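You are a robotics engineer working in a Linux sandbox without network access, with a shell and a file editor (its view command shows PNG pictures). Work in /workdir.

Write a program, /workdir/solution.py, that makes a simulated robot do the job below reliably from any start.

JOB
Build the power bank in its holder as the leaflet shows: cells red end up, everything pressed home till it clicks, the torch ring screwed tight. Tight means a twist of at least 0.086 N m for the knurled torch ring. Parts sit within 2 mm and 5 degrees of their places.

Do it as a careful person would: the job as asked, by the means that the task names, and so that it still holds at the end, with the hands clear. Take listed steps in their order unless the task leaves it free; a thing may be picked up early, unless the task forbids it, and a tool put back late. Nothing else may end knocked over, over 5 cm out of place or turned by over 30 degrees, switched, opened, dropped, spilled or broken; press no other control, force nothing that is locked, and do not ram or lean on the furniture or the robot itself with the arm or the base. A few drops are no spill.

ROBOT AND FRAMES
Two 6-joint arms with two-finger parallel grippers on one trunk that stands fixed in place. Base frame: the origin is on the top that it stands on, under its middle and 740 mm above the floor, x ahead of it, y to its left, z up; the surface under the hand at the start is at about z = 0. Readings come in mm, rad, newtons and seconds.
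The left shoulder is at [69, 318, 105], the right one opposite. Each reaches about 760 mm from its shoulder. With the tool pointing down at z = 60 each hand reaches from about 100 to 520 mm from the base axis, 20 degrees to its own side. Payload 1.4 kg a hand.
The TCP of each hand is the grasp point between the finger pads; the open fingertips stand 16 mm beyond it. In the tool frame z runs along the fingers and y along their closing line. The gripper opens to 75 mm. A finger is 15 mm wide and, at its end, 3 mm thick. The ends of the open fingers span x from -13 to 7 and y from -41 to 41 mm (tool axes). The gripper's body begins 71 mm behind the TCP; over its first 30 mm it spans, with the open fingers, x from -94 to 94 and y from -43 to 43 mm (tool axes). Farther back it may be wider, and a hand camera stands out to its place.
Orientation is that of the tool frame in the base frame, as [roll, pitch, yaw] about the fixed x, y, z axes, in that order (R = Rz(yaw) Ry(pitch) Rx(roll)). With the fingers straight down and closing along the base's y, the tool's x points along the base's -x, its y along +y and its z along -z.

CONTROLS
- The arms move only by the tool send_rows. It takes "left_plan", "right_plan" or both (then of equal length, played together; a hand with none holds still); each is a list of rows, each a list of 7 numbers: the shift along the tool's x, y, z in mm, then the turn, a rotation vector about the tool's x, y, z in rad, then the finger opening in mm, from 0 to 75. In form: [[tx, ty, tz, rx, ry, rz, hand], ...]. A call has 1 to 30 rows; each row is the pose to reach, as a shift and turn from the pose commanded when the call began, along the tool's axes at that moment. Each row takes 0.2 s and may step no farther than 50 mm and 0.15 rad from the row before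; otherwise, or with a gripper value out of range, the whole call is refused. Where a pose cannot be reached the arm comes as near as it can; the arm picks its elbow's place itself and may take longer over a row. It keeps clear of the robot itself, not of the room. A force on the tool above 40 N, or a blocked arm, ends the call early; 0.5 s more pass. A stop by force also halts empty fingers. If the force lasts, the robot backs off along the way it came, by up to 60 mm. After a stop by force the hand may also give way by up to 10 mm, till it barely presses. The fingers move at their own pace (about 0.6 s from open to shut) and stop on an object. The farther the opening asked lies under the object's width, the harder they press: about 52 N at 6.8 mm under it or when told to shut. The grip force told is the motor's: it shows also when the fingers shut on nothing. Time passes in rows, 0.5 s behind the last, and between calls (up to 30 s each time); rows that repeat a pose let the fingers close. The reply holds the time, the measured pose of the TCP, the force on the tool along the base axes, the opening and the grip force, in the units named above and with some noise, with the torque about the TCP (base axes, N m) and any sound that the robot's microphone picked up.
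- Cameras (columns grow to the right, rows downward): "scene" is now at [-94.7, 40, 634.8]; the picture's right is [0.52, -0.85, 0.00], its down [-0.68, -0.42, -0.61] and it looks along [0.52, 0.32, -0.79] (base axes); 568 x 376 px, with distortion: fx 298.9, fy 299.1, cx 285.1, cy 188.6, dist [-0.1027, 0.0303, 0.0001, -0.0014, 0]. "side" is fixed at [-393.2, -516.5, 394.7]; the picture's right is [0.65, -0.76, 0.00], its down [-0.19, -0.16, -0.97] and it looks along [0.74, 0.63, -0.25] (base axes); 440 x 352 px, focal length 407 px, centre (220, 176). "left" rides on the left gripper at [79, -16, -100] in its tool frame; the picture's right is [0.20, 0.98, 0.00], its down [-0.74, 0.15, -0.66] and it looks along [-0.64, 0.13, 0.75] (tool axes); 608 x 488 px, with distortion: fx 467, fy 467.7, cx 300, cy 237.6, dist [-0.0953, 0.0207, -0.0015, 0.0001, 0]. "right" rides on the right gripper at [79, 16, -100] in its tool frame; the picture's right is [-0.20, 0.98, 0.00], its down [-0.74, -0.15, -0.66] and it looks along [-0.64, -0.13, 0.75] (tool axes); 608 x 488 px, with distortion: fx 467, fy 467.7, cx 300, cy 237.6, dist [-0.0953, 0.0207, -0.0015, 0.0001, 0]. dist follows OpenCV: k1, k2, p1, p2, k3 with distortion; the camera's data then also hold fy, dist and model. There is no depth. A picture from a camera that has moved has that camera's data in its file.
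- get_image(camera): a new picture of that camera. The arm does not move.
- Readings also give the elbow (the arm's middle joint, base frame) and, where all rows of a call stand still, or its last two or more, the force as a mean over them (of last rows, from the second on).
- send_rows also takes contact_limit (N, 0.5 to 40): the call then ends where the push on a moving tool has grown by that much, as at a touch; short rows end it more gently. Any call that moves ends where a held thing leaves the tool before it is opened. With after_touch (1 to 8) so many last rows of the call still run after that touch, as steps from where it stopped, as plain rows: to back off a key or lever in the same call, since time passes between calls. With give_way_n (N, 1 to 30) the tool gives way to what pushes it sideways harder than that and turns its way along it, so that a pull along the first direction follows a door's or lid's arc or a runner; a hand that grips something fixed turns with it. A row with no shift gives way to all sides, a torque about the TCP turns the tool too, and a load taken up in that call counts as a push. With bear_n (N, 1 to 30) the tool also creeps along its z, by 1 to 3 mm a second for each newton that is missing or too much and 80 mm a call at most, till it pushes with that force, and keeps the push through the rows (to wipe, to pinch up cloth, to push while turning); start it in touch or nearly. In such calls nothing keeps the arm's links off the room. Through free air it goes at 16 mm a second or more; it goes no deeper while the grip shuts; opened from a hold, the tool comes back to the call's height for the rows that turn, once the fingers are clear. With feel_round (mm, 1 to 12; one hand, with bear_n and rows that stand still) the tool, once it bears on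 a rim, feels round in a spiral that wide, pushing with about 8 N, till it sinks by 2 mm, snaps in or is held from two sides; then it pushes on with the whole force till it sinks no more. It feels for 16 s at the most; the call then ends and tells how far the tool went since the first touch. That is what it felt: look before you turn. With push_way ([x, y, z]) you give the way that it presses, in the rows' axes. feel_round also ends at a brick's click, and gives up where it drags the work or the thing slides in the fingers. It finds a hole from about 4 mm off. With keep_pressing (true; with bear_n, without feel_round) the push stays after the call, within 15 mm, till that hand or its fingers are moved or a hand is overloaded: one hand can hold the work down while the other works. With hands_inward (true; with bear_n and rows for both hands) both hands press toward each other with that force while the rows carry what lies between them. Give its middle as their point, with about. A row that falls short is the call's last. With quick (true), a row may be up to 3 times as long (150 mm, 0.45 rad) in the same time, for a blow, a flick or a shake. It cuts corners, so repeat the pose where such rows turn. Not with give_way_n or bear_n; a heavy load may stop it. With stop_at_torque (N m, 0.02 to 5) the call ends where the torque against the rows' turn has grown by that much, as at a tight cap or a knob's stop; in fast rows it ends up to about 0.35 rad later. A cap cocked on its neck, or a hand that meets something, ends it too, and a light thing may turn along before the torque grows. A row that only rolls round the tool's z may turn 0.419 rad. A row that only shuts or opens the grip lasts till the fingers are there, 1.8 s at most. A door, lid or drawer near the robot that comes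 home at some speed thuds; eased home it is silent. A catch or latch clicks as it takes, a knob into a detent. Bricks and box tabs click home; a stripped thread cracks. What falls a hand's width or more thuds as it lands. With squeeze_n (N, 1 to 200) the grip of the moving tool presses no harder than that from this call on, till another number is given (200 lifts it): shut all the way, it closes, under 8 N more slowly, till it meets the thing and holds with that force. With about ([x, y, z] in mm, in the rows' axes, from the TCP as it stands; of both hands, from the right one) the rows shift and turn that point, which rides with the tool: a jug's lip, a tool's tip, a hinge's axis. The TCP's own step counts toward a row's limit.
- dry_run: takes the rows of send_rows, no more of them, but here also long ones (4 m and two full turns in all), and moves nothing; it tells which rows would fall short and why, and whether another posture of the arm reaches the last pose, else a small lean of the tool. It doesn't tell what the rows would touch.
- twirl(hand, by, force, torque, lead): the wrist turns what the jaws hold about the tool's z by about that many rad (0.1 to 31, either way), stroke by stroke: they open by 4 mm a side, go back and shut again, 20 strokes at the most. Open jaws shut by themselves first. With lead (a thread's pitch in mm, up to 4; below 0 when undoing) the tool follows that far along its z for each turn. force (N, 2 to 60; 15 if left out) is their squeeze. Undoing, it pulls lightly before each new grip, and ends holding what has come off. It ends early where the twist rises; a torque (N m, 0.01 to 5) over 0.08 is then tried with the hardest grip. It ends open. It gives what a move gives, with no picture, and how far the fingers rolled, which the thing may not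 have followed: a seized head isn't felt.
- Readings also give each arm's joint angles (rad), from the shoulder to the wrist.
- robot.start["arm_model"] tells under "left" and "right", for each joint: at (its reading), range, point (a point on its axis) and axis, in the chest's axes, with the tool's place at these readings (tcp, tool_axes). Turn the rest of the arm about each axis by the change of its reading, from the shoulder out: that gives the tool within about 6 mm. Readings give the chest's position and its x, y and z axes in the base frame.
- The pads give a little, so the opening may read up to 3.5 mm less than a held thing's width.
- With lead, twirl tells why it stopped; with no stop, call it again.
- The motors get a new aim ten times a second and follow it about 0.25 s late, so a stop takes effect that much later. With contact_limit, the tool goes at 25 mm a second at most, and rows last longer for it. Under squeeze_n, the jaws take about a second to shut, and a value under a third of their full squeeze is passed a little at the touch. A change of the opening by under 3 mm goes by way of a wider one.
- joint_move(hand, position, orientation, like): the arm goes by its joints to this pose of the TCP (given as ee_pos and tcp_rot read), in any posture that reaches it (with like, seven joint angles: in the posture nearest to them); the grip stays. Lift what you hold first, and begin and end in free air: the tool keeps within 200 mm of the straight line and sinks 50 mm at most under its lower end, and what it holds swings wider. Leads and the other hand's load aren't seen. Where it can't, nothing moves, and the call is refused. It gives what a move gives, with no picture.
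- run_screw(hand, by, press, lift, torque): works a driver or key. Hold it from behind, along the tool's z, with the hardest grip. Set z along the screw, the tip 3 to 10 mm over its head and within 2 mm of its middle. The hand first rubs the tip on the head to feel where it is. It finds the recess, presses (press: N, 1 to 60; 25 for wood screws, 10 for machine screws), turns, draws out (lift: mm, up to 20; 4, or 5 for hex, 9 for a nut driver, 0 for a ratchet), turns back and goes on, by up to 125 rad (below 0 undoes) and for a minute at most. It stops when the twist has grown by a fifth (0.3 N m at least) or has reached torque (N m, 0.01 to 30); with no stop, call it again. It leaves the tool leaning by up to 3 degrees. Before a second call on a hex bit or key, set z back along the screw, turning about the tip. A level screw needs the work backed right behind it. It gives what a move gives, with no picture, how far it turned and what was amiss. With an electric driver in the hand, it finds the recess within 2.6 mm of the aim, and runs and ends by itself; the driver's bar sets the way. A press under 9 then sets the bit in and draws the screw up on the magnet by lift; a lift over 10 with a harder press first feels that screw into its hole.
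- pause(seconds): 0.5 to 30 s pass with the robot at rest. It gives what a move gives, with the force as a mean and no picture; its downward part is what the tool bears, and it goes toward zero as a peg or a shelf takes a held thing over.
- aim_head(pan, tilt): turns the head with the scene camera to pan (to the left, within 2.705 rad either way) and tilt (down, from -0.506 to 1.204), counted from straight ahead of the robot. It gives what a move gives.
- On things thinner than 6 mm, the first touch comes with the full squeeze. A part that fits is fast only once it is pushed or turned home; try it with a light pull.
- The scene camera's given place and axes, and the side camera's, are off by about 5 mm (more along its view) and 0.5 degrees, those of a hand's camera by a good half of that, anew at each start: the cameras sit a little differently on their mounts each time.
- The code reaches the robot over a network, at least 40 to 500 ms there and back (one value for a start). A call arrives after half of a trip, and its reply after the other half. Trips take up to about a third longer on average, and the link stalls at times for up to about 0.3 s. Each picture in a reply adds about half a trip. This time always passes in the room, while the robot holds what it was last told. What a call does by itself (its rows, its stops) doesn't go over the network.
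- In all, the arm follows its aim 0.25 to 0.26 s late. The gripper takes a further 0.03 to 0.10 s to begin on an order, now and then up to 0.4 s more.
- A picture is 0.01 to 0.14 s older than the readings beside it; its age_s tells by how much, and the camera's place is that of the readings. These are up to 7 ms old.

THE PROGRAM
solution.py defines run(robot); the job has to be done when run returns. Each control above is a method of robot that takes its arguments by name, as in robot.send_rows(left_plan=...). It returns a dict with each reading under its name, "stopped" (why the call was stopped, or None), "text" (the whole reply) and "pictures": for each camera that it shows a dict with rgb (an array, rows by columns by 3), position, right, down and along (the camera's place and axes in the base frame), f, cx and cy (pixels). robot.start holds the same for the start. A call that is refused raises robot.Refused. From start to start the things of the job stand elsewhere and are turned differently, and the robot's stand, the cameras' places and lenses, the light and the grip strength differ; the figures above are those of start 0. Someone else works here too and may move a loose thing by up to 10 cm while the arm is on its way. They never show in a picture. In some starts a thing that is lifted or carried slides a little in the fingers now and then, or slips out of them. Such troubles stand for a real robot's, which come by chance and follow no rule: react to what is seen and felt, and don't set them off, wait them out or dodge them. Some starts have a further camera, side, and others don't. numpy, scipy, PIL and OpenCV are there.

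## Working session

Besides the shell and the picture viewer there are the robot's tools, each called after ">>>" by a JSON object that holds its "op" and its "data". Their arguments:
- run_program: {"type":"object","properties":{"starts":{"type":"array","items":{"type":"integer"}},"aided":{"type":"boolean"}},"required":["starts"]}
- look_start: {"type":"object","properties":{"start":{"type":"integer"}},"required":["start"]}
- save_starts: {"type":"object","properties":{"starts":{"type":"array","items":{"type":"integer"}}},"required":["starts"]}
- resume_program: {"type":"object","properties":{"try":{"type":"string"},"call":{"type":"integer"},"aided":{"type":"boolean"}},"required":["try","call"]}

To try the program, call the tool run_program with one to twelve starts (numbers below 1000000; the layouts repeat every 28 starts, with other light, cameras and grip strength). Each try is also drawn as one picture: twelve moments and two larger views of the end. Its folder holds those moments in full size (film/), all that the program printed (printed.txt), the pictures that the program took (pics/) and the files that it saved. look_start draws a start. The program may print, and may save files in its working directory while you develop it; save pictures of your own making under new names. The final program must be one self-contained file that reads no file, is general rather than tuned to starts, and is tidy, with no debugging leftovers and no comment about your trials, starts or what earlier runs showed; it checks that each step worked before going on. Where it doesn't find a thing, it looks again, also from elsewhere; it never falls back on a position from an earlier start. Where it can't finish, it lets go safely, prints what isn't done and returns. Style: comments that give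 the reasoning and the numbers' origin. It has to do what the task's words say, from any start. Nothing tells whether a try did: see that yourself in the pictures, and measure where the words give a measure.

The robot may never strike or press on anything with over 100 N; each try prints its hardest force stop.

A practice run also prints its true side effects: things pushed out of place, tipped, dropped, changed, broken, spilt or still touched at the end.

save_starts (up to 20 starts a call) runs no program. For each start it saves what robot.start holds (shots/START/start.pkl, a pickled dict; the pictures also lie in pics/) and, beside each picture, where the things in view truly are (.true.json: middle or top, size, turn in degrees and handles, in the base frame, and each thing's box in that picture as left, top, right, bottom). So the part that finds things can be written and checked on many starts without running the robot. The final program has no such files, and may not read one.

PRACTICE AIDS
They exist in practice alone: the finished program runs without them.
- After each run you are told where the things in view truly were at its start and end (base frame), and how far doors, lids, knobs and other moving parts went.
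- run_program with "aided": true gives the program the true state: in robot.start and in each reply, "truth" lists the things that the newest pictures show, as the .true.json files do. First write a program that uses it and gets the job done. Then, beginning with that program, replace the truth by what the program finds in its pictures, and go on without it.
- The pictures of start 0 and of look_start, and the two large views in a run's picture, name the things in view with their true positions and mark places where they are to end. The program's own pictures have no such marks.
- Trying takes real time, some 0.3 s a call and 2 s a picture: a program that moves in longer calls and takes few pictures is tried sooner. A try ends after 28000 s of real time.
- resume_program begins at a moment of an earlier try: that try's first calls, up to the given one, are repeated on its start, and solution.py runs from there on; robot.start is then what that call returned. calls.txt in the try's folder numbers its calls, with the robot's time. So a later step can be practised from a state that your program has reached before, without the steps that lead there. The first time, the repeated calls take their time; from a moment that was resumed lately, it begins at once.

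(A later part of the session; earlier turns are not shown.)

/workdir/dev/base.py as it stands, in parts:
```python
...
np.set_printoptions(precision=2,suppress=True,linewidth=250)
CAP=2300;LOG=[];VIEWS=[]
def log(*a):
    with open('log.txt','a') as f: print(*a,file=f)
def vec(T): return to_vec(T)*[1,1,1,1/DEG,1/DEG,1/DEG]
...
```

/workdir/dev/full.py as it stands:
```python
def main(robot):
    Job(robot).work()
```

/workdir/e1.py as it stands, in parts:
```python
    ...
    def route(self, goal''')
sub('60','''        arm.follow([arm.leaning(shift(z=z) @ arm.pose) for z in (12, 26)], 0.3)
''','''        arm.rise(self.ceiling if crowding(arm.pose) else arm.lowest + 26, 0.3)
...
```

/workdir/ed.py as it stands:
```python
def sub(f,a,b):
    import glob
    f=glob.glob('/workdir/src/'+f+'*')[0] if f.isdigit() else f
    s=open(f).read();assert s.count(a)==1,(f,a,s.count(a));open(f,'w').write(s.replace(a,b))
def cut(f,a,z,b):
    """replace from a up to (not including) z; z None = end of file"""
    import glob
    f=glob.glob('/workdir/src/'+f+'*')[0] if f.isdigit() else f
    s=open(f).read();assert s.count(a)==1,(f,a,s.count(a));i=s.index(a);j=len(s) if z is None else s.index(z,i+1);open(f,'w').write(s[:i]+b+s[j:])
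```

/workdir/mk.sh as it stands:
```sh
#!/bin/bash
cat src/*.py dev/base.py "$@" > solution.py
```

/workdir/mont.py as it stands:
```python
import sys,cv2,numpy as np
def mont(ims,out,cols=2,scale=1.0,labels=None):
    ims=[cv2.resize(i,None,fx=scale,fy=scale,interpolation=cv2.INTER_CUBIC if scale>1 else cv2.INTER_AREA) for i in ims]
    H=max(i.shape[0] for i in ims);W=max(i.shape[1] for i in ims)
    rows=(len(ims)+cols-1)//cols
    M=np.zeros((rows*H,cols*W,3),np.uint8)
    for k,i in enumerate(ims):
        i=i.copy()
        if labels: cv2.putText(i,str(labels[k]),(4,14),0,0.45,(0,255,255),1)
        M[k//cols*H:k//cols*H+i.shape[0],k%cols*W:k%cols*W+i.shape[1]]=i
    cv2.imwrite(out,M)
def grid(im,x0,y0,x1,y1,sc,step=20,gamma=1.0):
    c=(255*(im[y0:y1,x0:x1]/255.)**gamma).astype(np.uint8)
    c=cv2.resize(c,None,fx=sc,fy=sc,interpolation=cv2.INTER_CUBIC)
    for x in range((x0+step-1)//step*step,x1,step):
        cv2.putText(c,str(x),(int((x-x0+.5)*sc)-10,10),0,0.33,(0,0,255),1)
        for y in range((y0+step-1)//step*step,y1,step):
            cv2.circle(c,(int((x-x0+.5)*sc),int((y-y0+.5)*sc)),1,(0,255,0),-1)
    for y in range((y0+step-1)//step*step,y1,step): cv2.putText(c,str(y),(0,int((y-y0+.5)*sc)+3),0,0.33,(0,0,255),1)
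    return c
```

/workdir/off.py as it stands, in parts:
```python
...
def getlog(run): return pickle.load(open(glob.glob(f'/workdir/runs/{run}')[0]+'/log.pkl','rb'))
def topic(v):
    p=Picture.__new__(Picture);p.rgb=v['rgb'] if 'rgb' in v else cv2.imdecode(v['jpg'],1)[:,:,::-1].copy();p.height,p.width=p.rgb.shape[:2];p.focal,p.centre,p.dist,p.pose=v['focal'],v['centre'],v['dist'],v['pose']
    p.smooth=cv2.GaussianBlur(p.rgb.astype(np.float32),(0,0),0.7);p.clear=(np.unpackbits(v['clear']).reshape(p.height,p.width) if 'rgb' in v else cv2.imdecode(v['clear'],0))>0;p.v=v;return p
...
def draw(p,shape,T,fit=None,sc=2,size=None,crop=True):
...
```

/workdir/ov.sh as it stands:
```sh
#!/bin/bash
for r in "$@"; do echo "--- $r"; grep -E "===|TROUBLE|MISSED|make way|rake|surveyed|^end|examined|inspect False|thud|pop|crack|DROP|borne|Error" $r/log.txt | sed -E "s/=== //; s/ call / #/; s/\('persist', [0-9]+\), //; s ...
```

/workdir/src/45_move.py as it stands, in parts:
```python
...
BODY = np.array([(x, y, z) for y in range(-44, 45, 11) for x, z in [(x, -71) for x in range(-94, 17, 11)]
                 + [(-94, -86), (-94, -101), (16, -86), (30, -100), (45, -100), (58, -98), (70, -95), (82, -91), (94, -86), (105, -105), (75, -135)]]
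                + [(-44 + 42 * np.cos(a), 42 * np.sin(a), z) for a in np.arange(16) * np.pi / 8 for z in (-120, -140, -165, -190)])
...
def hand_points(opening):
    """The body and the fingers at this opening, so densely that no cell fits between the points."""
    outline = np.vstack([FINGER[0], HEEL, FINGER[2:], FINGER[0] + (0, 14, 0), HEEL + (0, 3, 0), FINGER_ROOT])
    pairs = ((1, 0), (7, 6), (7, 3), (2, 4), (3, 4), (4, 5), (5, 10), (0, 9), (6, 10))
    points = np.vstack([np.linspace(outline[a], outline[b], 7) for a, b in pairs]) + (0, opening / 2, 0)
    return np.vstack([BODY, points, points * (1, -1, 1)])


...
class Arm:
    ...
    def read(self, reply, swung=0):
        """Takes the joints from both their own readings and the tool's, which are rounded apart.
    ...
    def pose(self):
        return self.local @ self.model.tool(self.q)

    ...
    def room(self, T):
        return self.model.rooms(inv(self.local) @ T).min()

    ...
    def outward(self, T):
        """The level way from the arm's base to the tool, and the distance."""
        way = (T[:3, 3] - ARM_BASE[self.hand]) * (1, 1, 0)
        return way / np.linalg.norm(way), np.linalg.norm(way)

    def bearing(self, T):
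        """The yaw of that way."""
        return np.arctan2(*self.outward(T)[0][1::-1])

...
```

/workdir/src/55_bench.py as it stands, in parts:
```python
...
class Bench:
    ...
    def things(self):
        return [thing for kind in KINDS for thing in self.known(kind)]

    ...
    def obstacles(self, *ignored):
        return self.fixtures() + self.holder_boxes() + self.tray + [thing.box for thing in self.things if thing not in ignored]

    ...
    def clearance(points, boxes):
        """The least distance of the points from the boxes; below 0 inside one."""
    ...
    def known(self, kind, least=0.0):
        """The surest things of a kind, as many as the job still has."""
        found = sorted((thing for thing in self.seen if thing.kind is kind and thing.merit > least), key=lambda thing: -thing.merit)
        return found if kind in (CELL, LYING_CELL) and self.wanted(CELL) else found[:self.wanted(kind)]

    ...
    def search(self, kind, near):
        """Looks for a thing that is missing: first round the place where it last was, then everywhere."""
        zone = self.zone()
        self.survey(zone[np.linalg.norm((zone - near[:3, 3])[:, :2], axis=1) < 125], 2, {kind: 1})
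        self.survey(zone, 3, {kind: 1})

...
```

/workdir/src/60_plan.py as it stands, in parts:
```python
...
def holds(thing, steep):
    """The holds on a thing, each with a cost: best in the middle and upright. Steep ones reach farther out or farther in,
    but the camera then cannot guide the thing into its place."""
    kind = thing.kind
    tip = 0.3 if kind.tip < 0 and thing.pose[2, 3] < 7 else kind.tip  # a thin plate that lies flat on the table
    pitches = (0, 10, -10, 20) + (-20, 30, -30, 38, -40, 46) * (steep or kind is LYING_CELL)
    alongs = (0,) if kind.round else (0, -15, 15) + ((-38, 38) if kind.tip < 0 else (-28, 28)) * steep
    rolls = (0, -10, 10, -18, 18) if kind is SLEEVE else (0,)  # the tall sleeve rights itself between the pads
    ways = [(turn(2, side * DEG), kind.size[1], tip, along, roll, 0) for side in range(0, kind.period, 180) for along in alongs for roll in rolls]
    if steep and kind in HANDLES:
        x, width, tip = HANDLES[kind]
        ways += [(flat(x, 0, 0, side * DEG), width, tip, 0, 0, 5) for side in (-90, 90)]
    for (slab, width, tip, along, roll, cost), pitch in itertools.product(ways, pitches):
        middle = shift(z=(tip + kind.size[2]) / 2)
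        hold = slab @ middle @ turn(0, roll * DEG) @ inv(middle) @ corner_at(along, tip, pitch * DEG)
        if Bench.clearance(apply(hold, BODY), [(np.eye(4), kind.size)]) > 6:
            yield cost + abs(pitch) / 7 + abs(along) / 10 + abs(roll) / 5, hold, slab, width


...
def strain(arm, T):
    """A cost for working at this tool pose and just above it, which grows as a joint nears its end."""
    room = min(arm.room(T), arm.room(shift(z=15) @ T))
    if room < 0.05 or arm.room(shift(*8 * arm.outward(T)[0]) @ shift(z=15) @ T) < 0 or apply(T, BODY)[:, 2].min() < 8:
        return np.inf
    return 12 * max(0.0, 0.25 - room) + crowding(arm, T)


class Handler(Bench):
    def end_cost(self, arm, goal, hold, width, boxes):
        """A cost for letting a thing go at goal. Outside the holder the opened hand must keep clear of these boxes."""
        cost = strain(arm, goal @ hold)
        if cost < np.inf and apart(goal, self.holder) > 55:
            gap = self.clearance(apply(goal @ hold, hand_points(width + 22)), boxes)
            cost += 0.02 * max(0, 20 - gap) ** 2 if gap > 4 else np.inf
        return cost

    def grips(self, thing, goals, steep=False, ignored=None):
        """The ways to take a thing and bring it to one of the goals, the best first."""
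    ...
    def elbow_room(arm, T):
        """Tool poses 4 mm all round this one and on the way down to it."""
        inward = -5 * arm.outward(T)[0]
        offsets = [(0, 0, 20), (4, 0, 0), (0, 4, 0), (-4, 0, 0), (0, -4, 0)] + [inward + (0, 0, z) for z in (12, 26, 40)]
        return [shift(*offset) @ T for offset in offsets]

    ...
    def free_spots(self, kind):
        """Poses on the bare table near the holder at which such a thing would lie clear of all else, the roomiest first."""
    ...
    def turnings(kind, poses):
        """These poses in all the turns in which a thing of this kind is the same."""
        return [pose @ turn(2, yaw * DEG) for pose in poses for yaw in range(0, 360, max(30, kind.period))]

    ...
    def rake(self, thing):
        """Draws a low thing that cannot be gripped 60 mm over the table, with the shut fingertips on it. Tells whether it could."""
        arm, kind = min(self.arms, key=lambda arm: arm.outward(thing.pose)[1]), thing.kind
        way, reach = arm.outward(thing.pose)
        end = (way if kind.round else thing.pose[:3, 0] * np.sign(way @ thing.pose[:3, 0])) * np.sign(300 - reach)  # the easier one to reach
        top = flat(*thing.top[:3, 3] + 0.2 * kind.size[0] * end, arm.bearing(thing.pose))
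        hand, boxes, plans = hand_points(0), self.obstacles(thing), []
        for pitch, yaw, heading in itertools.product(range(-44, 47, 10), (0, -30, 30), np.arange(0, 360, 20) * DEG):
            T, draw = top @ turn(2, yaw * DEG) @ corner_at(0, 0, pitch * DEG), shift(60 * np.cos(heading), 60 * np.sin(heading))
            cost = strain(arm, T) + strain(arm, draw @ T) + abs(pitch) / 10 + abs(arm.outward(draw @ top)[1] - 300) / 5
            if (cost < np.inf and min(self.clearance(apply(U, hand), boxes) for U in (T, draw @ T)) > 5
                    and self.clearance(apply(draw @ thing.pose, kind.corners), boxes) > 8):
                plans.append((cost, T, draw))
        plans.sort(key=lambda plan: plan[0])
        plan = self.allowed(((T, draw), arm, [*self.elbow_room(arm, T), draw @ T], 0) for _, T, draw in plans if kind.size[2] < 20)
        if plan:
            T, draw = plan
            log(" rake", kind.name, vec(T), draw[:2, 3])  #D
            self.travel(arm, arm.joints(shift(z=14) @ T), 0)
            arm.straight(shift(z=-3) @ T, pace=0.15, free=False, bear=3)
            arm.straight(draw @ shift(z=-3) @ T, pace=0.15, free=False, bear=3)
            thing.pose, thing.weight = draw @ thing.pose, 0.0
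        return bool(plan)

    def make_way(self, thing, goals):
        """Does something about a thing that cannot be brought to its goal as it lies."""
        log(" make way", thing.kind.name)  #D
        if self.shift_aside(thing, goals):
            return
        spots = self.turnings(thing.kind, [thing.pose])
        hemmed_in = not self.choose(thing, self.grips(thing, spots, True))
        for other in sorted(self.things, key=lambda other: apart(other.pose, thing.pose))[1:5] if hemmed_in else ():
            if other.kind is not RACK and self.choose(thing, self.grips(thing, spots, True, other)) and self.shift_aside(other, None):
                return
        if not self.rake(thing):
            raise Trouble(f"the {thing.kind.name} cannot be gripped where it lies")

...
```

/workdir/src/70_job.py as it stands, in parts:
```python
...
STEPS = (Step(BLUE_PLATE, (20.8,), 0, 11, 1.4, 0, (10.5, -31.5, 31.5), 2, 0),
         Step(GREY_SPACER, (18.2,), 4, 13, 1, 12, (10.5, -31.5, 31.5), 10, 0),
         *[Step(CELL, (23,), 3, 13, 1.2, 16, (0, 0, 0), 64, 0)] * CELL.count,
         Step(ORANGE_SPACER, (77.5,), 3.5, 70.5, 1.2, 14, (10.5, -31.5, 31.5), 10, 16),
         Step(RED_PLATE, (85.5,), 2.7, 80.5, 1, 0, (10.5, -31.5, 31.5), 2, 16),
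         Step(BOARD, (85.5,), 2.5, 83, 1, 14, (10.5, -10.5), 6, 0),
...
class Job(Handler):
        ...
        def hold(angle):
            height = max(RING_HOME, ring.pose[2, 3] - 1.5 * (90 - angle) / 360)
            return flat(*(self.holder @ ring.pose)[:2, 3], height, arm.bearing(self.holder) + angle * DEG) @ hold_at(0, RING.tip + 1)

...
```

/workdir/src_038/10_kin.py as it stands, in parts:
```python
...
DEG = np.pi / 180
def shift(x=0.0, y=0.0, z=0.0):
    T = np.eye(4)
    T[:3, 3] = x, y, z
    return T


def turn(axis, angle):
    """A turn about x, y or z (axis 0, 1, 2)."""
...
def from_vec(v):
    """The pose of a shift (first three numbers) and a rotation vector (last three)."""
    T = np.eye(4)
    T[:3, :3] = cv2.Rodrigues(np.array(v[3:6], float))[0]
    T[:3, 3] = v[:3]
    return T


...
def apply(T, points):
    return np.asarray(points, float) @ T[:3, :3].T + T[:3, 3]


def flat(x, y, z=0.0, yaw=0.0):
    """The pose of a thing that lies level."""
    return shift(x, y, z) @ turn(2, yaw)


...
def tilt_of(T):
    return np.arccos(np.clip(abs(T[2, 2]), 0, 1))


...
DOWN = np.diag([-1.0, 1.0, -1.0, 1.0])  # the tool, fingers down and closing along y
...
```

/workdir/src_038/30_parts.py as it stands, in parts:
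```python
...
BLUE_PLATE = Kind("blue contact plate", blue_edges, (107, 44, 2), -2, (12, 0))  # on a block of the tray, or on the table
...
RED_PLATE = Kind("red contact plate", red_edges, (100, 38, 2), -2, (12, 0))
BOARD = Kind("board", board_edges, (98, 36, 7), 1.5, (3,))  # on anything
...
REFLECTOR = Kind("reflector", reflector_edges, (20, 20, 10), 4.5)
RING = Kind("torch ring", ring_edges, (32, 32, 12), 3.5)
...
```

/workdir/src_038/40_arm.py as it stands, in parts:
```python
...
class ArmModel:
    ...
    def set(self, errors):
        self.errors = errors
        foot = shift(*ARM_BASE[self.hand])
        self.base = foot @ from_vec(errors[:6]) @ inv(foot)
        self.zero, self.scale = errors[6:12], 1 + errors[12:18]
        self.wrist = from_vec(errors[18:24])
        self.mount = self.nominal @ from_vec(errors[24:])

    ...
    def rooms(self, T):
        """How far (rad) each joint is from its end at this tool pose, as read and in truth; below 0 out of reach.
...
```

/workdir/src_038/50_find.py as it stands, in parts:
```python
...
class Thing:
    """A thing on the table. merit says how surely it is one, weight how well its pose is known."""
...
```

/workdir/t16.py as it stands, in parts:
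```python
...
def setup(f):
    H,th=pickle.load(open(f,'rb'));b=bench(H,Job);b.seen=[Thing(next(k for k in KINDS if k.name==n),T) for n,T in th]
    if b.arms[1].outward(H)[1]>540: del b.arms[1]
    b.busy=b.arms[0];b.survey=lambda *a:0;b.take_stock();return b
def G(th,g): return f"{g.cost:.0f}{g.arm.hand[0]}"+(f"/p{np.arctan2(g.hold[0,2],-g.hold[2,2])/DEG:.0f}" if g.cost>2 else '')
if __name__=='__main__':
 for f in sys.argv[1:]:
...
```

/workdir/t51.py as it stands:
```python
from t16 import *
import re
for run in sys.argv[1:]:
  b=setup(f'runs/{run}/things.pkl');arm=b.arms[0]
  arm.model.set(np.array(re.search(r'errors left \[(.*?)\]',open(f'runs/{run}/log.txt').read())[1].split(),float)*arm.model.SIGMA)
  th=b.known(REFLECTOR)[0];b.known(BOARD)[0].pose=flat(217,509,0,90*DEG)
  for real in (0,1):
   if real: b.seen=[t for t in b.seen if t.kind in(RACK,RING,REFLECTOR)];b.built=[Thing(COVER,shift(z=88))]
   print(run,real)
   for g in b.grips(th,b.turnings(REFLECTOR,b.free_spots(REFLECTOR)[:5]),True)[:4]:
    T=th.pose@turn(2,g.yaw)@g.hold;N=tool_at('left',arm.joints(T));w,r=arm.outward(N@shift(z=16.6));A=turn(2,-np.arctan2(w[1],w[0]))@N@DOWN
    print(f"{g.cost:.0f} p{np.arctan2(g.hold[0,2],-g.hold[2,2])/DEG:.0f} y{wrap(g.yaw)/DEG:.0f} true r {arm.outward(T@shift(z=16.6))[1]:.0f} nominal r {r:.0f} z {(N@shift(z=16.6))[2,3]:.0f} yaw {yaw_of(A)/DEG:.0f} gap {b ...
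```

```bash
cd /workdir && cat > e.py <<'E'
from ed import *
sub('60','''        middle = shift(z=(tip + kind.size[2]) / 2)
''','''        if kind in (REFLECTOR, RING) and pitch <= -30:  # next to the arm's base every millimetre counts
            along, tip = 7, 1
        middle = shift(z=(tip + kind.size[2]) / 2)
''')
sub('60','for z in (12, 26, 40)]','for z in (12, 26)]')
sub('60','''        end = (way if kind.round else thing.pose[:3, 0] * np.sign(way @ thing.pose[:3, 0])) * np.sign(300 - reach)  # the easier one to reach
        top = flat(*thing.top[:3, 3] + 0.2 * kind.size[0] * end, arm.bearing(thing.pose))
''','''        along = 0 if kind.round else 0.2 * kind.size[0] * np.sign((300 - reach) * way @ thing.pose[:3, 0])  # where it is easier to reach
        top = flat(*apply(thing.top, (along, 0, 0)), arm.bearing(thing.pose))
''')
sub('60','''        spots = self.turnings(thing.kind, [thing.pose])
''','''        spots = self.turnings(thing.kind, self.free_spots(thing.kind)[:5 if thing.kind.round else 20])
''')
E
python e.py; python t51.py 040_start41; grep -A1 "=== red t" runs/040_start15/log.txt; cat > t52.py <<'E'
from t16 import *
import re
b=setup('runs/040_start15/things.pkl');th=b.known(RED_PLATE)[0]
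v=np.array(re.search(r'=== red t.*\n inspect True \[(.*?)\]',open('runs/040_start15/log.txt').read())[1].split(),float);th.pose=from_vec(v*[1,1,1,DEG,DEG,DEG])
spots=b.turnings(th.kind,b.free_spots(th.kind)[:20])
for ign in (None,b.known(BLUE_PLATE)[0]): print([(round(g.cost),vec(g.hold@shift(z=16.6)@DOWN).round(),g.opening) for g in b.grips(th,spots,True,ign)[:4]])
for c,h,s,w in list(holds(th,True))[:50:10]: print(h[0,3].round(),[round(b.clearance(apply(th.pose@h,hand_points(47)),[x]),1) for x in b.tray+[b.known(BLUE_PLATE)[0].box]],[round(strain(b.arms[0],th.pose@turn(2,y)@h),1) for y in (0,np.pi)])
E
python t52.py
```

```text
040_start41 0
7 p-30 y41 true r 75 nominal r 73 z 0 yaw 28 gap 16 room 0.39
8 p-20 y41 true r 71 nominal r 71 z 4 yaw 29 gap 12 room 0.42
10 p-40 y41 true r 75 nominal r 73 z -0 yaw 28 gap 12 room 0.33
10 p-30 y56 true r 75 nominal r 73 z 0 yaw 41 gap 13 room 0.40
040_start41 1
7 p-30 y41 true r 75 nominal r 73 z 0 yaw 28 gap 17 room 0.39
8 p-20 y41 true r 71 nominal r 71 z 4 yaw 29 gap 12 room 0.42
10 p-40 y56 true r 75 nominal r 72 z -0 yaw 41 gap 14 room 0.35
10 p-30 y56 true r 75 nominal r 73 z 0 yaw 41 gap 13 room 0.40
=== red t 287.4 call 268
 inspect True [428.62 600.5   11.44 -10.95 -11.56  98.77] moved [ 0.76  1.54 -0.56] things 21
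[]
[(6, array([38.,  0., -2.,  0.,  0.,  0.]), np.float64(54.0)), (7, array([35.,  0., -1.,  0., 10.,  0.]), np.float64(54.0)), (7, array([38.,  0., -2.,  0.,  0.,  0.]), np.float64(54.0)), (7, array([-38.,   0.,  -2.,   0.,   0.,   0.]), np.float64(54.0))]
0.0 [np.float64(0.5), np.float64(63.3), np.float64(3.3), np.float64(4.9), np.float64(0.4)] [0.0, inf]
-15.0 [np.float64(0.7), np.float64(62.7), np.float64(3.5), np.float64(5.5), np.float64(0.7)] [0.0, inf]
15.0 [np.float64(0.3), np.float64(63.9), np.float64(3.1), np.float64(5.8), np.float64(0.1)] [0.0, inf]
-38.0 [np.float64(1.0), np.float64(62.6), np.float64(9.2), np.float64(6.5), np.float64(1.1)] [0.0, inf]
38.0 [np.float64(0.0), np.float64(65.3), np.float64(8.7), np.float64(7.3), np.float64(-0.4)] [0.0, np.float64(1.8)]
```

```bash
cd /workdir && sed -i 's/^CAP=2300/CAP=1900/' dev/base.py && ./mk.sh dev/full.py && python -c "import ast;ast.parse(open('solution.py').read())" && rm -rf src_041 && cp -r src src_041
```

```text
(no output)
```

>>> {"op": "run_program", "data": {"starts": [41,26,5], "aided": true}}

```text
start 41: the program ran to its end; ended at 1701 s after 1987 calls; force stops 0; side effects: none; picture: runs/041_start41/film.png
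truly, at the start (base frame, mm): blue contact plate middle [317.0, 662.0, 13.0], turned -98.0 degrees; red contact plate middle [390.0, 649.0, 13.0], turned -102.0 degrees; torch reflector middle [139.0, 318.0, 5.0], turned -35.0 degrees; grey cell spacer middle [171.0, 622.0, 5.0], turned -135.0 degrees; lithium cell middle [278.0, 345.0, 33.0], turned -162.0 degrees; lithium cell middle [232.0, 225.0, 37.0], turned -48.0 degrees; lithium cell middle [228.0, 185.0, 37.0], turned -1.0 degrees; lithium cell middle [224.0, 145.0, 37.0], turned 46.0 degrees; lithium cell middle [421.0, 82.0, 33.0], turned 54.0 degrees; lithium cell middle [395.0, 490.0, 33.0], turned 36.0 degrees; lithium cell middle [412.0, 338.0, 33.0], turned 97.0 degrees; lithium cell middle [315.0, 213.0, 37.0], turned 107.0 degrees; lithium cell middle [321.0, 173.0, 37.0], turned 154.0 degrees; lithium cell middle [327.0, 133.0, 37.0], turned -159.0 degrees; orange cell spacer middle [416.0, 185.0, 8.0], turned 124.0 degrees; power bank board middle [166.0, 401.0, 7.0], turned -33.0 degrees
truly, at the end (base frame, mm): blue contact plate middle [315.0, 430.0, 12.0], turned -90.0 degrees; red contact plate middle [315.0, 431.0, 81.0], turned -90.0 degrees; torch reflector middle [139.0, 318.0, 5.0], turned -35.0 degrees; lithium cell middle [326.0, 472.0, 45.0], turned -84.0 degrees; lithium cell middle [325.0, 409.0, 45.0], turned 51.0 degrees; lithium cell middle [304.0, 451.0, 45.0], turned 93.0 degrees; lithium cell middle [304.0, 409.0, 45.0], turned 179.0 degrees; lithium cell middle [304.0, 388.0, 45.0], turned -81.0 degrees; lithium cell middle [325.0, 430.0, 45.0], turned 7.0 degrees; lithium cell middle [325.0, 452.0, 45.0], turned -120.0 degrees; lithium cell middle [325.0, 388.0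, 45.0], turned -174.0 degrees; lithium cell middle [304.0, 473.0, 45.0], turned -60.0 degrees; lithium cell middle [304.0, 430.0, 45.0], turned -38.0 degrees; orange cell spacer middle [315.0, 430.0, 78.0], turned -90.0 degrees; power bank board middle [315.0, 430.0, 90.0], turned 90.0 degrees; blue metal sleeve middle [315.0, 430.0, 53.0], turned 90.0 degrees
Stopped, as the reflector cannot be gripped where it lies. Not done: reflector, torch ring

start 26: the program ran to its end; ended at 806 s after 541 calls; force stops 0; side effects: none; picture: runs/041_start26/film.png
truly, at the start (base frame, mm): blue contact plate middle [313.0, 668.0, 13.0], turned -58.0 degrees; red contact plate middle [377.0, 705.0, 13.0], turned -62.0 degrees; torch reflector middle [589.0, 233.0, 5.0], turned -20.0 degrees; grey cell spacer middle [106.0, 644.0, 5.0], turned -1.0 degrees; lithium cell middle [198.0, 375.0, 37.0], turned -89.0 degrees; lithium cell middle [199.0, 335.0, 37.0], turned -42.0 degrees; lithium cell middle [200.0, 295.0, 37.0], turned 5.0 degrees; lithium cell middle [201.0, 255.0, 37.0], turned 52.0 degrees; lithium cell middle [134.0, 208.0, 33.0], turned 62.0 degrees; lithium cell middle [417.0, 356.0, 33.0], turned -92.0 degrees; lithium cell middle [285.0, 268.0, 37.0], turned 40.0 degrees; lithium cell middle [278.0, 229.0, 37.0], turned 87.0 degrees; lithium cell middle [271.0, 189.0, 37.0], turned 134.0 degrees; lithium cell middle [288.0, 132.0, 33.0], turned -144.0 degrees; orange cell spacer middle [406.0, 242.0, 8.0], turned 156.0 degrees; power bank board middle [471.0, 738.0, 13.0], turned -80.0 degrees
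truly, at the end (base frame, mm): blue contact plate middle [265.0, 480.0, 12.0], turned -90.0 degrees; red contact plate middle [265.0, 480.0, 81.0], turned 90.0 degrees; torch reflector middle [589.0, 233.0, 5.0], turned -20.0 degrees; grey cell spacer middle [265.0, 480.0, 18.0], turned 90.0 degrees; lithium cell middle [275.0, 522.0, 45.0], turned -41.0 degrees; lithium cell middle [275.0, 501.0, 45.0], turned 6.0 degrees; lithium cell middle [275.0, 480.0, 45.0], turned 55.0 degrees; lithium cell middle [254.0, 522.0, 45.0], turned 163.0 degrees; lithium cell middle [254.0, 438.0, 45.0], turned 175.0 degrees; lithium cell middle [275.0, 438.0, 45.0], turned 51.0 degrees; lithium cell middle [275.0, 459.0, 45.0], turned 140.0 degrees; lithium cell middle [254.0, 501.0, 45.0], turned -164.0 degrees; lithium cell middle [254.0, 480.0, 45.0], turned -104.0 degrees; lithium cell middle [254.0, 459.0, 45.0], turned -16.0 degrees; orange cell spacer middle [265.0, 480.0, 78.0], turned -90.0 degrees; power bank board middle [489.0, 755.0, 10.0], turned -77.0 degrees
Stopped, as a pose on the way is out of reach. Not done: board, sleeve, cover, reflector, torch ring

start 5: the program ran to its end; ended at 748 s after 495 calls; force stops 0; side effects: none; picture: runs/041_start5/film.png
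truly, at the start (base frame, mm): blue contact plate middle [362.0, 656.0, 13.0], turned -90.0 degrees; red contact plate middle [436.0, 653.0, 13.0], turned -94.0 degrees; torch reflector middle [406.0, 141.0, 5.0], turned 126.0 degrees; grey cell spacer middle [154.0, 707.0, 5.0], turned -63.0 degrees; lithium cell middle [265.0, 255.0, 37.0], turned -91.0 degrees; lithium cell middle [264.0, 215.0, 37.0], turned -44.0 degrees; lithium cell middle [146.0, 291.0, 33.0], turned -4.0 degrees; lithium cell middle [213.0, 233.0, 33.0], turned 70.0 degrees; lithium cell middle [123.0, 126.0, 33.0], turned 127.0 degrees; lithium cell middle [424.0, 356.0, 33.0], turned -99.0 degrees; lithium cell middle [329.0, 226.0, 37.0], turned 57.0 degrees; lithium cell middle [333.0, 186.0, 37.0], turned 104.0 degrees; lithium cell middle [337.0, 146.0, 37.0], turned 151.0 degrees; lithium cell middle [411.0, 84.0, 33.0], turned -161.0 degrees; orange cell spacer middle [413.0, 245.0, 8.0], turned -86.0 degrees; power bank board middle [519.0, 718.0, 11.0], turned 111.0 degrees
truly, at the end (base frame, mm): blue contact plate middle [315.0, 430.0, 12.0], turned -90.0 degrees; red contact plate middle [315.0, 430.0, 81.0], turned -90.0 degrees; torch reflector middle [406.0, 141.0, 5.0], turned 126.0 degrees; grey cell spacer middle [315.0, 430.0, 18.0], turned -90.0 degrees; lithium cell middle [325.0, 472.0, 45.0], turned -3.0 degrees; lithium cell middle [325.0, 409.0, 45.0], turned 70.0 degrees; lithium cell middle [304.0, 388.0, 45.0], turned 66.0 degrees; lithium cell middle [325.0, 388.0, 45.0], turned -175.0 degrees; lithium cell middle [304.0, 430.0, 45.0], turned -74.0 degrees; lithium cell middle [325.0, 451.0, 45.0], turned -92.0 degrees; lithium cell middle [325.0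, 430.0, 45.0], turned 148.0 degrees; lithium cell middle [304.0, 472.0, 45.0], turned -173.0 degrees; lithium cell middle [304.0, 451.0, 45.0], turned -89.0 degrees; lithium cell middle [304.0, 409.0, 45.0], turned 65.0 degrees; orange cell spacer middle [315.0, 430.0, 78.0], turned 90.0 degrees; power bank board middle [519.0, 718.0, 11.0], turned 111.0 degrees
Stopped, as the board cannot be gripped where it lies. Not done: board, sleeve, cover, reflector, torch ring
```

```bash
cd /workdir; ./ov.sh runs/041* | cut -c1-2000
```

```text
--- runs/041_start26
 surveyed [1, 1, 1, 1, 1, 1, 1, 2, 10, 0, 1, 1]|blue t 127 #85|grey t 179 #122|cell t 214 #147|cell t 246 #170|cell t 277 #194|cell t 312 #220|cell t 357 #250|cell t 401 #278|cell t 448 #309|cell t 496 #341|TROUBLE row 7 left hand: the held thing left the tool| examined cell 1.0 [270.62 187.03 35.91] [271.11 187.25 3.4 0. 0. 0. ] [[270.0, 189.0, 37.0], 137.0, 0]|cell t 565 #389|cell t 606 #417|orange t 648 #444|TROUBLE the orange is not where it was | inspect False [406.32 241.44 -0.01 -0.41 0.65 156.56] moved [0. 0. 0.] things 9| MISSED|red t 718 #496|board t 760 #525| make way board|TROUBLE the board cannot be gripped where it lies | make way board| rake board [463.65 714.51 27.6 -54.73 124.62 23.23] [30. 51.96]|5xTROUBLE a pose on the way is out of reach |end 541 calls 1194 s, cpu 83|
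--- runs/041_start41
 surveyed [1, 1, 1, 1, 1, 1, 1, 2, 11, 0, 1, 1]|blue t 147 #89|grey t 220 #131|cell t 265 #160|cell t 299 #181|cell t 347 #208|cell t 383 #231|cell t 428 #258|cell t 468 #283|cell t 522 #315|cell t 571 #345|cell t 620 #374|cell t 669 #404|orange t 733 #439|red t 794 #475|board t 833 #501|sleeve t 885 #532|17x MISSED|TROUBLE the sleeve does not go in |cover t 1242 #738| inspect False [492.92 450.41 1.75 0.04 1. 6.03] moved [0. 0. 0.] things 5|reflector t 1288 #768| make way reflector|TROUBLE the reflector cannot be gripped where it lies | make way reflector|TROUBLE the reflector cannot be gripped where it lies | make way reflector|TROUBLE the reflector cannot be gripped where it lies | make way reflector|TROUBLE the reflector cannot be gripped where it lies | make way reflector|TROUBLE the reflector cannot be gripped where it lies |end 1987 calls 2832 s, cpu 171|
--- runs/041_start5
 surveyed [1, 1, 1, 1, 1, 1, 1, 2, 10, 0, 1, 1]|blue t 131 #83|grey t 167 #107|cell t 201 #131|cell t 238 #156|cell t 275 #183|cell t 309 #206|cell t 346 #230|cell t 380 #254|cell t 422 #281|cell t 461 #308|cell t 512 #342|cell t 569 #376|orange t 612 #406|red t 657 #436|board t 691 #463| make way board|TROUBLE the board cannot be gripped where it lies | make way board|TROUBLE the board cannot be gripped where it lies | make way board|TROUBLE the board cannot be gripped where it lies | make way board|TROUBLE the board cannot be gripped where it lies | make way board|TROUBLE the board cannot be gripped where it lies |end 495 calls 1071 s, cpu 85|
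```

```bash
cd /workdir && nproc; python - <<'E' > lay.txt
import glob,re
d={}
for f in sorted(glob.glob('runs/*/things.pkl')): d[int(re.search(r'start(\d+)',f)[1])%28]=f
for k in sorted(d): print(d[k])
E
wc -l lay.txt; ls *.pkl */things*.pkl 2>/dev/null | head; time (cat lay.txt | OMP_NUM_THREADS=1 xargs -P4 -n1 python t16.py | sed -E 's/ [a-z]{3}:[0-5][lr](\/p-?[0-9]+)?//g' | sort -t t -k3 -n)
```

```text
2
17 lay.txt
cal1.pkl
dry.pkl
fit9.pkl
sight.pkl
v/things_020_start1.pkl
v/things_020_start24.pkl
v/things_021_start30.pkl
v/things_021_start33.pkl
v/things_021_start44.pkl
v/things_021_start55.pkl
 rake board [464.64 717.97  27.83 -54.92 124.55  23.31] [30.   51.96]
 rake grey cell spacer [ 156.99  612.73   30.57  102.81 -143.72    3.59] [-56.38 -20.52]
/032_start0/things [315. 329.] 16 ref:11l/p-10
/031_start3/things [315. 329.] 17
/025_start4/things [326. 330.] 25 SLE(597,-16;100) spots 20 12l/p0
/041_start5/things [314. 429.] 17 cel:9l/p-10 BOA(520,723;111) spots 20 12l/p0
/038_start6/things [316. -70.] 16 red:6l/p20 boa:8r/p20 cov:6r/p0
/026_start8/things [319. 326.] 25 SLE(557,12;60) spots 20 10l/p0
/031_start9/things [317. 330.] 16
031_start12/things [316. 330.] 14
040_start15/things [317. 433.] 20 BOA(526,612;99) spots 20 10l/p0 ref:6l/p-10
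038_start16/things [216. 331.] 25 BOA(453,662;136) spots 20 9l/p0 SLE(531,5;97) spots 20 10l/p0
032_start24/things [315. 431.] 24 GRE(153,522;5) spots 20 NONE rake False COV(602,82;123) spots 20 6l/p38
041_start26/things [262. 479.] 18 BOA(464,742;101) spots 20 NONE rake True REF(593,233;-0) spots 5 14l/p46
023_start27/things [ 319. -112.] 15 red:6l/p20
029_start29/things [316. -62.] 25 red:6l/p20 sle:8r/p21 cov:6r/p10
030_start35/things [316. 331.] 17 boa:11l/p-10
036_start38/things [314. 331.] 28 SLE(584,19;122) spots 20 7l/p46
041_start41/things [316. 431.] 24 GRE(172,628;45) spots 20 NONE rake True sle:8l/p21 ref:11l/p-10
real	1m32.019s
user	3m1.627s
sys	0m0.663s
```

```bash
cd /workdir && awk '/make way reflector/,0' runs/041_start41/log.txt | sed -E "s/\{'left hand would fall short': \"//; s/the arm would meet the robot's body/body/; s/; (no clear|another).*//; s/dry_run//; s/, /,/g" | cut -c1-110 | head -8;  awk '/make way reflector/,0' runs/041_start41/log.txt | grep -m2 inspect; python t51.py 041_start41 | tail -5; awk '/=== sleeve/,/=== cover/' runs/041_start41/log.txt | grep -E "entered|held|fix|grip|TROUB|push|press" | tr -s ' ' | cut -c1-90 | head -42
```

```text
 make way reflector
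   # 842  row 15,17,18 (row 15: body; short by 7.0 mm and 0.0 rad
   # 843  row 13,14,15,16,17,18 (row 13: body; short by 19.0 mm and 0.0 rad
   # 844  row 14,15,16,17,18,19,20 (row 14: body; short by 10.0 mm and 0.0 rad
   # 845  row 21,22,23,24,25,26,27 (row 21: body; short by 9.0 mm and 0.0 rad
   # 846  row 12,13,14,15,16,17,18 (row 12: body; short by 7.0 mm and 0.0 rad
   # 847  row 10,11,12,13,14,15,16 (row 10: body; short by 10.0 mm and 0.0 rad
   # 848  row 10,11,12,13,14,15,16 (row 10: body; short by 24.0 mm and 0.0 rad
 inspect True [139.58 317.44  -3.02  -0.89   0.23   0.03] moved [-0.43  0.35  0.19] things 4
 inspect True [139.41 317.33  -3.01  -0.99   0.26   0.02] moved [-0.17 -0.11  0.01] things 4
041_start41 1
7 p-30 y41 true r 76 nominal r 74 z -0 yaw 28 gap 18 room 0.39
8 p-20 y41 true r 72 nominal r 72 z 4 yaw 29 gap 13 room 0.42
10 p-40 y56 true r 77 nominal r 74 z -0 yaw 42 gap 15 room 0.35
10 p-30 y56 true r 76 nominal r 75 z -0 yaw 42 gap 14 room 0.40
 grip 6.7 left [-11.12 -3.63 36.91 -9.9 -19.95 1.75] 75.0 q [-18.73 48.87 -38.34 -34.68 6.
 held 0.86 48 [ 2.66 1.74 2.35 2.67 -1.34 0.56] 53.0
 held 0.82 46 [ 0.8 -0.11 -0.55 -0.32 -0.47 0.33] 53.0
 fix 0.83 38 [ 0.29 -0.25 -0.46 0.13 -0.07 -0.08] sd [0.36 0.47 0.61]
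 held 0.89 50 [-0.46 0.31 0.28 0.46 0.17 -0.28] 53.0
 fix 0.0 0 [0. 0. 0. 0. 0. 0.] sd [0.81 0.99 0.76]
 entered [ 0.7 0.54 -0.83 0.42 -0.41 0.01] False
 held 0.91 50 [-0. -0.06 0.08 -0.04 -0. -0.06] 53.0
 fix 0.0 0 [0. 0. 0. 0. 0. 0.] sd [0.81 0.99 0.76]
 entered [ 0.36 0.25 -0.62 -0.03 -0.31 0.05] False
 held 0.89 49 [ 0.15 -0.06 -0. -0.11 -0.18 0.03] 53.0
 fix 0.0 0 [0. 0. 0. 0. 0. 0.] sd [0.81 0.99 0.76]
 entered [-0.41 -0.23 -0.6 0.04 -0.26 -0.14] False
 held 0.91 50 [-0.02 -0.13 0.05 -0.13 0.02 -0.04] 52.9
 fix 0.0 0 [0. 0. 0. 0. 0. 0.] sd [0.81 0.99 0.76]
 entered [ 0.01 0.43 -0.51 -0.17 -0.13 0.23] False
 held 0.89 50 [ 0.13 -0.02 -0.04 -0.06 -0.18 0.04] 52.9
 fix 0.0 0 [0. 0. 0. 0. 0. 0.] sd [0.81 0.99 0.76]
 entered [-1.04 -0.4 -0.64 0.27 0.02 0.04] False
 held 0.91 52 [ 0.22 0.19 -0.25 0.01 -0.18 0.19] 52.9
 fix 0.0 0 [0. 0. 0. 0. 0. 0.] sd [0.81 0.99 0.76]
 entered [ 1.8 -0.2 -4.79 0.79 0.17 0.15] False
 fix 1.0 9 [ 0.04 0.35 0.26 0.05 -0.03 0.01] sd [0.77 0.13 0.29]
 entered [ 1.39 0.81 -0.35 0.16 -0.46 -0.16] False
 fix 1.0 10 [ 0.06 -0.01 -0.18 -0. 0.01 0.05] sd [0.99 0.12 0.31]
 entered [ 1.52 0.45 -0.04 0.19 -0.35 0.03] False
 fix 1.0 8 [-0.02 0.46 0.08 0.07 -0. -0. ] sd [1.17 0.14 0.32]
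 entered [ 1.3 0.12 0.03 0.12 -0.23 0.07] False
 fix 1.0 7 [0.05 0.6 0.01 0.08 0. 0.04] sd [1.17 0.15 0.32]
 entered [ 1.93 0.45 -0.31 0.38 -0.73 0. ] False
 fix 1.0 8 [ 0.04 -0.09 0.18 -0.02 -0.02 -0.01] sd [1.17 0.14 0.32]
 entered [ 0.54 -0.4 0.29 0.36 -0.15 -0.26] False
 fix 1.0 8 [ 0.04 0.28 0.07 0.04 -0.02 0.01] sd [1.17 0.14 0.32]
 entered [ 1.17 0.39 0.13 0.15 -0.23 -0.07] False
 fix 1.0 9 [ 0.03 0.01 0.22 -0.01 -0. 0.01] sd [1.16 0.13 0.32]
 entered [ 1.25 0.34 -0.37 0.46 -0.29 0.03] False
 fix 1.0 8 [-0.02 -0.43 -0.21 -0.05 0. -0.01] sd [1.3 0.15 0.33]
 entered [ 0.42 0.72 -0.28 -0.04 -0.51 0. ] False
 fix 0.9 9 [-0.08 -0.49 -0.23 -0.04 -0.02 -0.06] sd [1.31 0.13 0.35]
 entered [ 0.58 0.57 0.18 -0.01 -0.4 0.08] False
 fix 1.0 10 [ 0.12 0.35 0.25 0.03 -0.03 0.01] sd [1.42 0.13 0.34]
 entered [-0.29 0.02 0.13 0.06 0.02 -0.63] False
```

```bash
cd /workdir && cat > t53.py <<'E'
from t16 import *
import re
def load(run,kind):
  b=setup(f'runs/{run}/things.pkl');arm=b.arms[0];txt=open(f'runs/{run}/log.txt').read()
  arm.model.set(np.array(re.search(r'errors left \[(.*?)\]',txt)[1].split(),float)*arm.model.SIGMA)
  th=b.known(kind)[0];order=[s.kind for s in STEPS];k=order.index(kind)
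  b.seen=[t for t in b.seen if t.kind not in order[:k]];b.built=[Thing(s.kind,shift(z=s.seat)) for s in STEPS[:k]]
  v=np.array(re.search('=== '+kind.name+r' t.*?inspect True \[(.*?)\]',txt,re.S)[1].split(),float);th.pose=from_vec(v*[1,1,1,DEG,DEG,DEG]);print(run,v,arm.outward(th.pose)[1],tilt_of(th.pose)/DEG)
  return b,arm,th
if __name__=='__main__':
 for run in sys.argv[1:]:
  b,arm,th=load(run,BOARD);spots=b.turnings(th.kind,b.free_spots(th.kind)[:20]);o=[]
  for c,h,s,w,*_ in holds(th,True):
    for y in (0,np.pi):
      T=th.pose@turn(2,y)@h
      o.append((round(arm.room(T),2),round(arm.room(shift(z=15)@T),2),round(arm.room(shift(*8*arm.outward(T)[0])@shift(z=15)@T),2),'w',w,'c',round(c,1),'j',arm.model.rooms(T).argmin(),'body',apply(T,BODY)[:,2].min().round(),'gap',b.clearance(apply(T,hand_points(w+9)),b.obstacles(th)).round(1),'end',np.round(min(b.end_cost(arm,g,h,w,b.obstacles(th)) for g in spots),1) if arm.room(T)>-0.2 else 0))
  for l in sorted(o,reverse=True)[:6]: print(*l)
E
python t53.py 041_start5 041_start26; sed -n 100,115p src/40_arm.py; grep -h "board" dump.txt | python -c "
import sys,re,numpy as np
for i,l in enumerate(sys.stdin):
    v=list(map(float,re.findall(r'-?[0-9.]+',l)));r=min(np.hypot(v[0]-60,v[1]-s) for s in(300,-300))
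    if r>500: print(v[:3],v[6:8],round(r))"
```

```text
041_start5 [514.43 722.18   1.79   0.21  10.19 110.07] 620.2762104901332 8.691711294588902
0.31 0.23 0.07 w 9 c 11.6 j 2 body 33.0 gap 8.6 end 0.0
-0.62 -0.62 -0.62 w 9 c 10.7 j 5 body 30.0 gap 17.1 end 0
-0.72 -0.72 -0.72 w 9 c 9.3 j 5 body 56.0 gap 6.2 end 0
-0.75 -0.75 -0.75 w 9 c 10.7 j 5 body 37.0 gap 4.6 end 0
-1.0 -1.0 -1.0 w 36.0 c 9.4 j 0 body 19.0 gap -31.4 end 0
-1.0 -1.0 -1.0 w 36.0 c 9.4 j 0 body 14.0 gap -13.0 end 0
041_start26 [461.32 737.35   3.01  10.13  15.26  99.65] 593.5762502829775 16.073948055011407
-0.48 -0.48 -0.49 w 9 c 10.7 j 5 body 55.0 gap 8.1 end 0
-0.49 -0.49 -1.0 w 9 c 9.3 j 5 body 74.0 gap 4.6 end 0
-1.0 -1.0 -1.0 w 36.0 c 9.4 j 0 body 5.0 gap -10.0 end 0
-1.0 -1.0 -1.0 w 36.0 c 9.4 j 0 body 3.0 gap -1.5 end 0
-1.0 -1.0 -1.0 w 36.0 c 9.4 j 0 body -4.0 gap -0.8 end 0
-1.0 -1.0 -1.0 w 36.0 c 9.4 j 0 body -5.0 gap -1.5 end 0
            if better is None:
                break
            q = better
        return q

    def rooms(self, T):
        """How far (rad) each joint is from its end at this tool pose, as read and in truth; below 0 out of reach.
        Once the elbow reads 1.4 times straighter than it is, stretching it gains nothing."""
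        read, true = both = self.rough_joints(T), joints_for(self.hand, T)
        if read is None or true is None:
            return -np.ones(6)
        rooms = np.minimum(both - JOINT_LOW, JOINT_HIGH - both).min(0)
        rooms[2] = min(rooms[2], 3 * (read[2] - STRETCHED) - 2.2 * (true[2] - STRETCHED))
        return rooms

    def slopes(self, q, frame):
[519.0, 718.0, 11.0] [111.0, 8.0] 621
[505.0, 596.0, 11.0] [84.0, 6.0] 534
[540.0, 464.0, 7.0] [89.0, 0.0] 507
[521.0, 612.0, 16.0] [-80.0, 0.0] 557
[451.0, 661.0, 8.0] [-43.0, 4.0] 532
[536.0, 517.0, 7.0] [91.0, 0.0] 523
[471.0, 738.0, 13.0] [-80.0, 15.0] 601
```

```bash
cd /workdir && python - <<'E'
from off import *
ims=[]
for run in ('041_start5','041_start26'):
    V=getlog(run)[1];v=[v for v in V if v['tag']=='board'][0];ims.append(draw(topic(v),board_edges,v['fit'],None,size=560,crop=False))
V=getlog('041_start41')[1];S=[v for v in V if v['tag']=='sleeve'];print([v['n'] for v in S])
ims.append(draw(topic(S[5]),held_sleeve_edges,S[5]['fit'],None,size=560,crop=False))
mont(ims,'v/a.png',3,1,['5','26','41'])
E
awk '/=== sleeve/,/=== cover/' runs/041_start41/log.txt | awk '/TROUBLE/,0' | grep -v lined| tr -s ' ' | cut -c1-110
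```

```text
[536, 540, 549, 553, 557, 564, 571, 581, 588, 594, 696, 705, 709, 715, 719, 723, 738]
TROUBLE the sleeve does not go in [('persist', 2234), ('put_in', 2137), ('set_in', 2118), ('enter', 2051)]
 held 0.89 49 [-0.54 -1.11 0.69 -0.89 0.18 -0.43] 52.5
 down [-2.57 -0.42 0.71]
 down [-2.1 -0.36 2.71]
 down [-2.43 -0.39 5.82]
 put down [ 0.18 1.94 0.36 0.51 -0.21 -0.71] [215.76 430.37 0. 0. 0. 90. ] []
 inspect True [214.2 428.5 0.91 -0.6 0.03 90.05] moved [ 0.38 -2.05 0.55] things 6
 grip 1.6 left [ 0. 0. 35. 0. 0. 0.] 75.0 q [ 51.99 -8.14 38.23 -33. -1.19 39.36]
 close 1.0 57 [ 0.24 2.69 0.17 0.83 -0.79 0.22]
 at [ 0.18 -0.24 -0.32 -0.36 0.55 0.15]
 held 0.78 66 [ 0.77 -0.24 -0.4 -0.21 0.18 0.14] 52.3
 held 0.94 80 [-0.11 -0.08 0.16 -0.03 0.01 0.06] 52.3
 fix 0.89 74 [ 0.97 -0.77 -0.13 -0.47 0.03 0.22] sd [0.19 0.22 0.46]
 held 1.0 85 [ 0.09 0.08 -0.14 0.03 -0.06 -0.06] 52.3
 fix 0.0 0 [0. 0. 0. 0. 0. 0.] sd [0.79 0.85 0.63]
 entered [-0.1 -0.59 -5.33 -1.08 -0.28 -0.25] False
 fix 1.0 12 [-0.33 0.21 -0.16 0.07 0. -0.16] sd [0.76 0.11 0.62]
 entered [ 0.96 -1.03 -3.59 -0.76 -0.25 -0.17] False
 # 734 send_rows {'heard': 'snap'}
 pushed 14 [ 0.67 -0.7 -0.79 -0.67 -0.19 -0.26] True
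 fix 0.94 47 [ 0.63 -1.04 -0.15 -0.11 -0.09 -0.13] sd [0.14 0.07 0.4 ]
 measure sleeve 0.81 [-0.98 0.05 0.38 0.13 0.38 -0.29] []
=== cover t 1242.6 call 738
```

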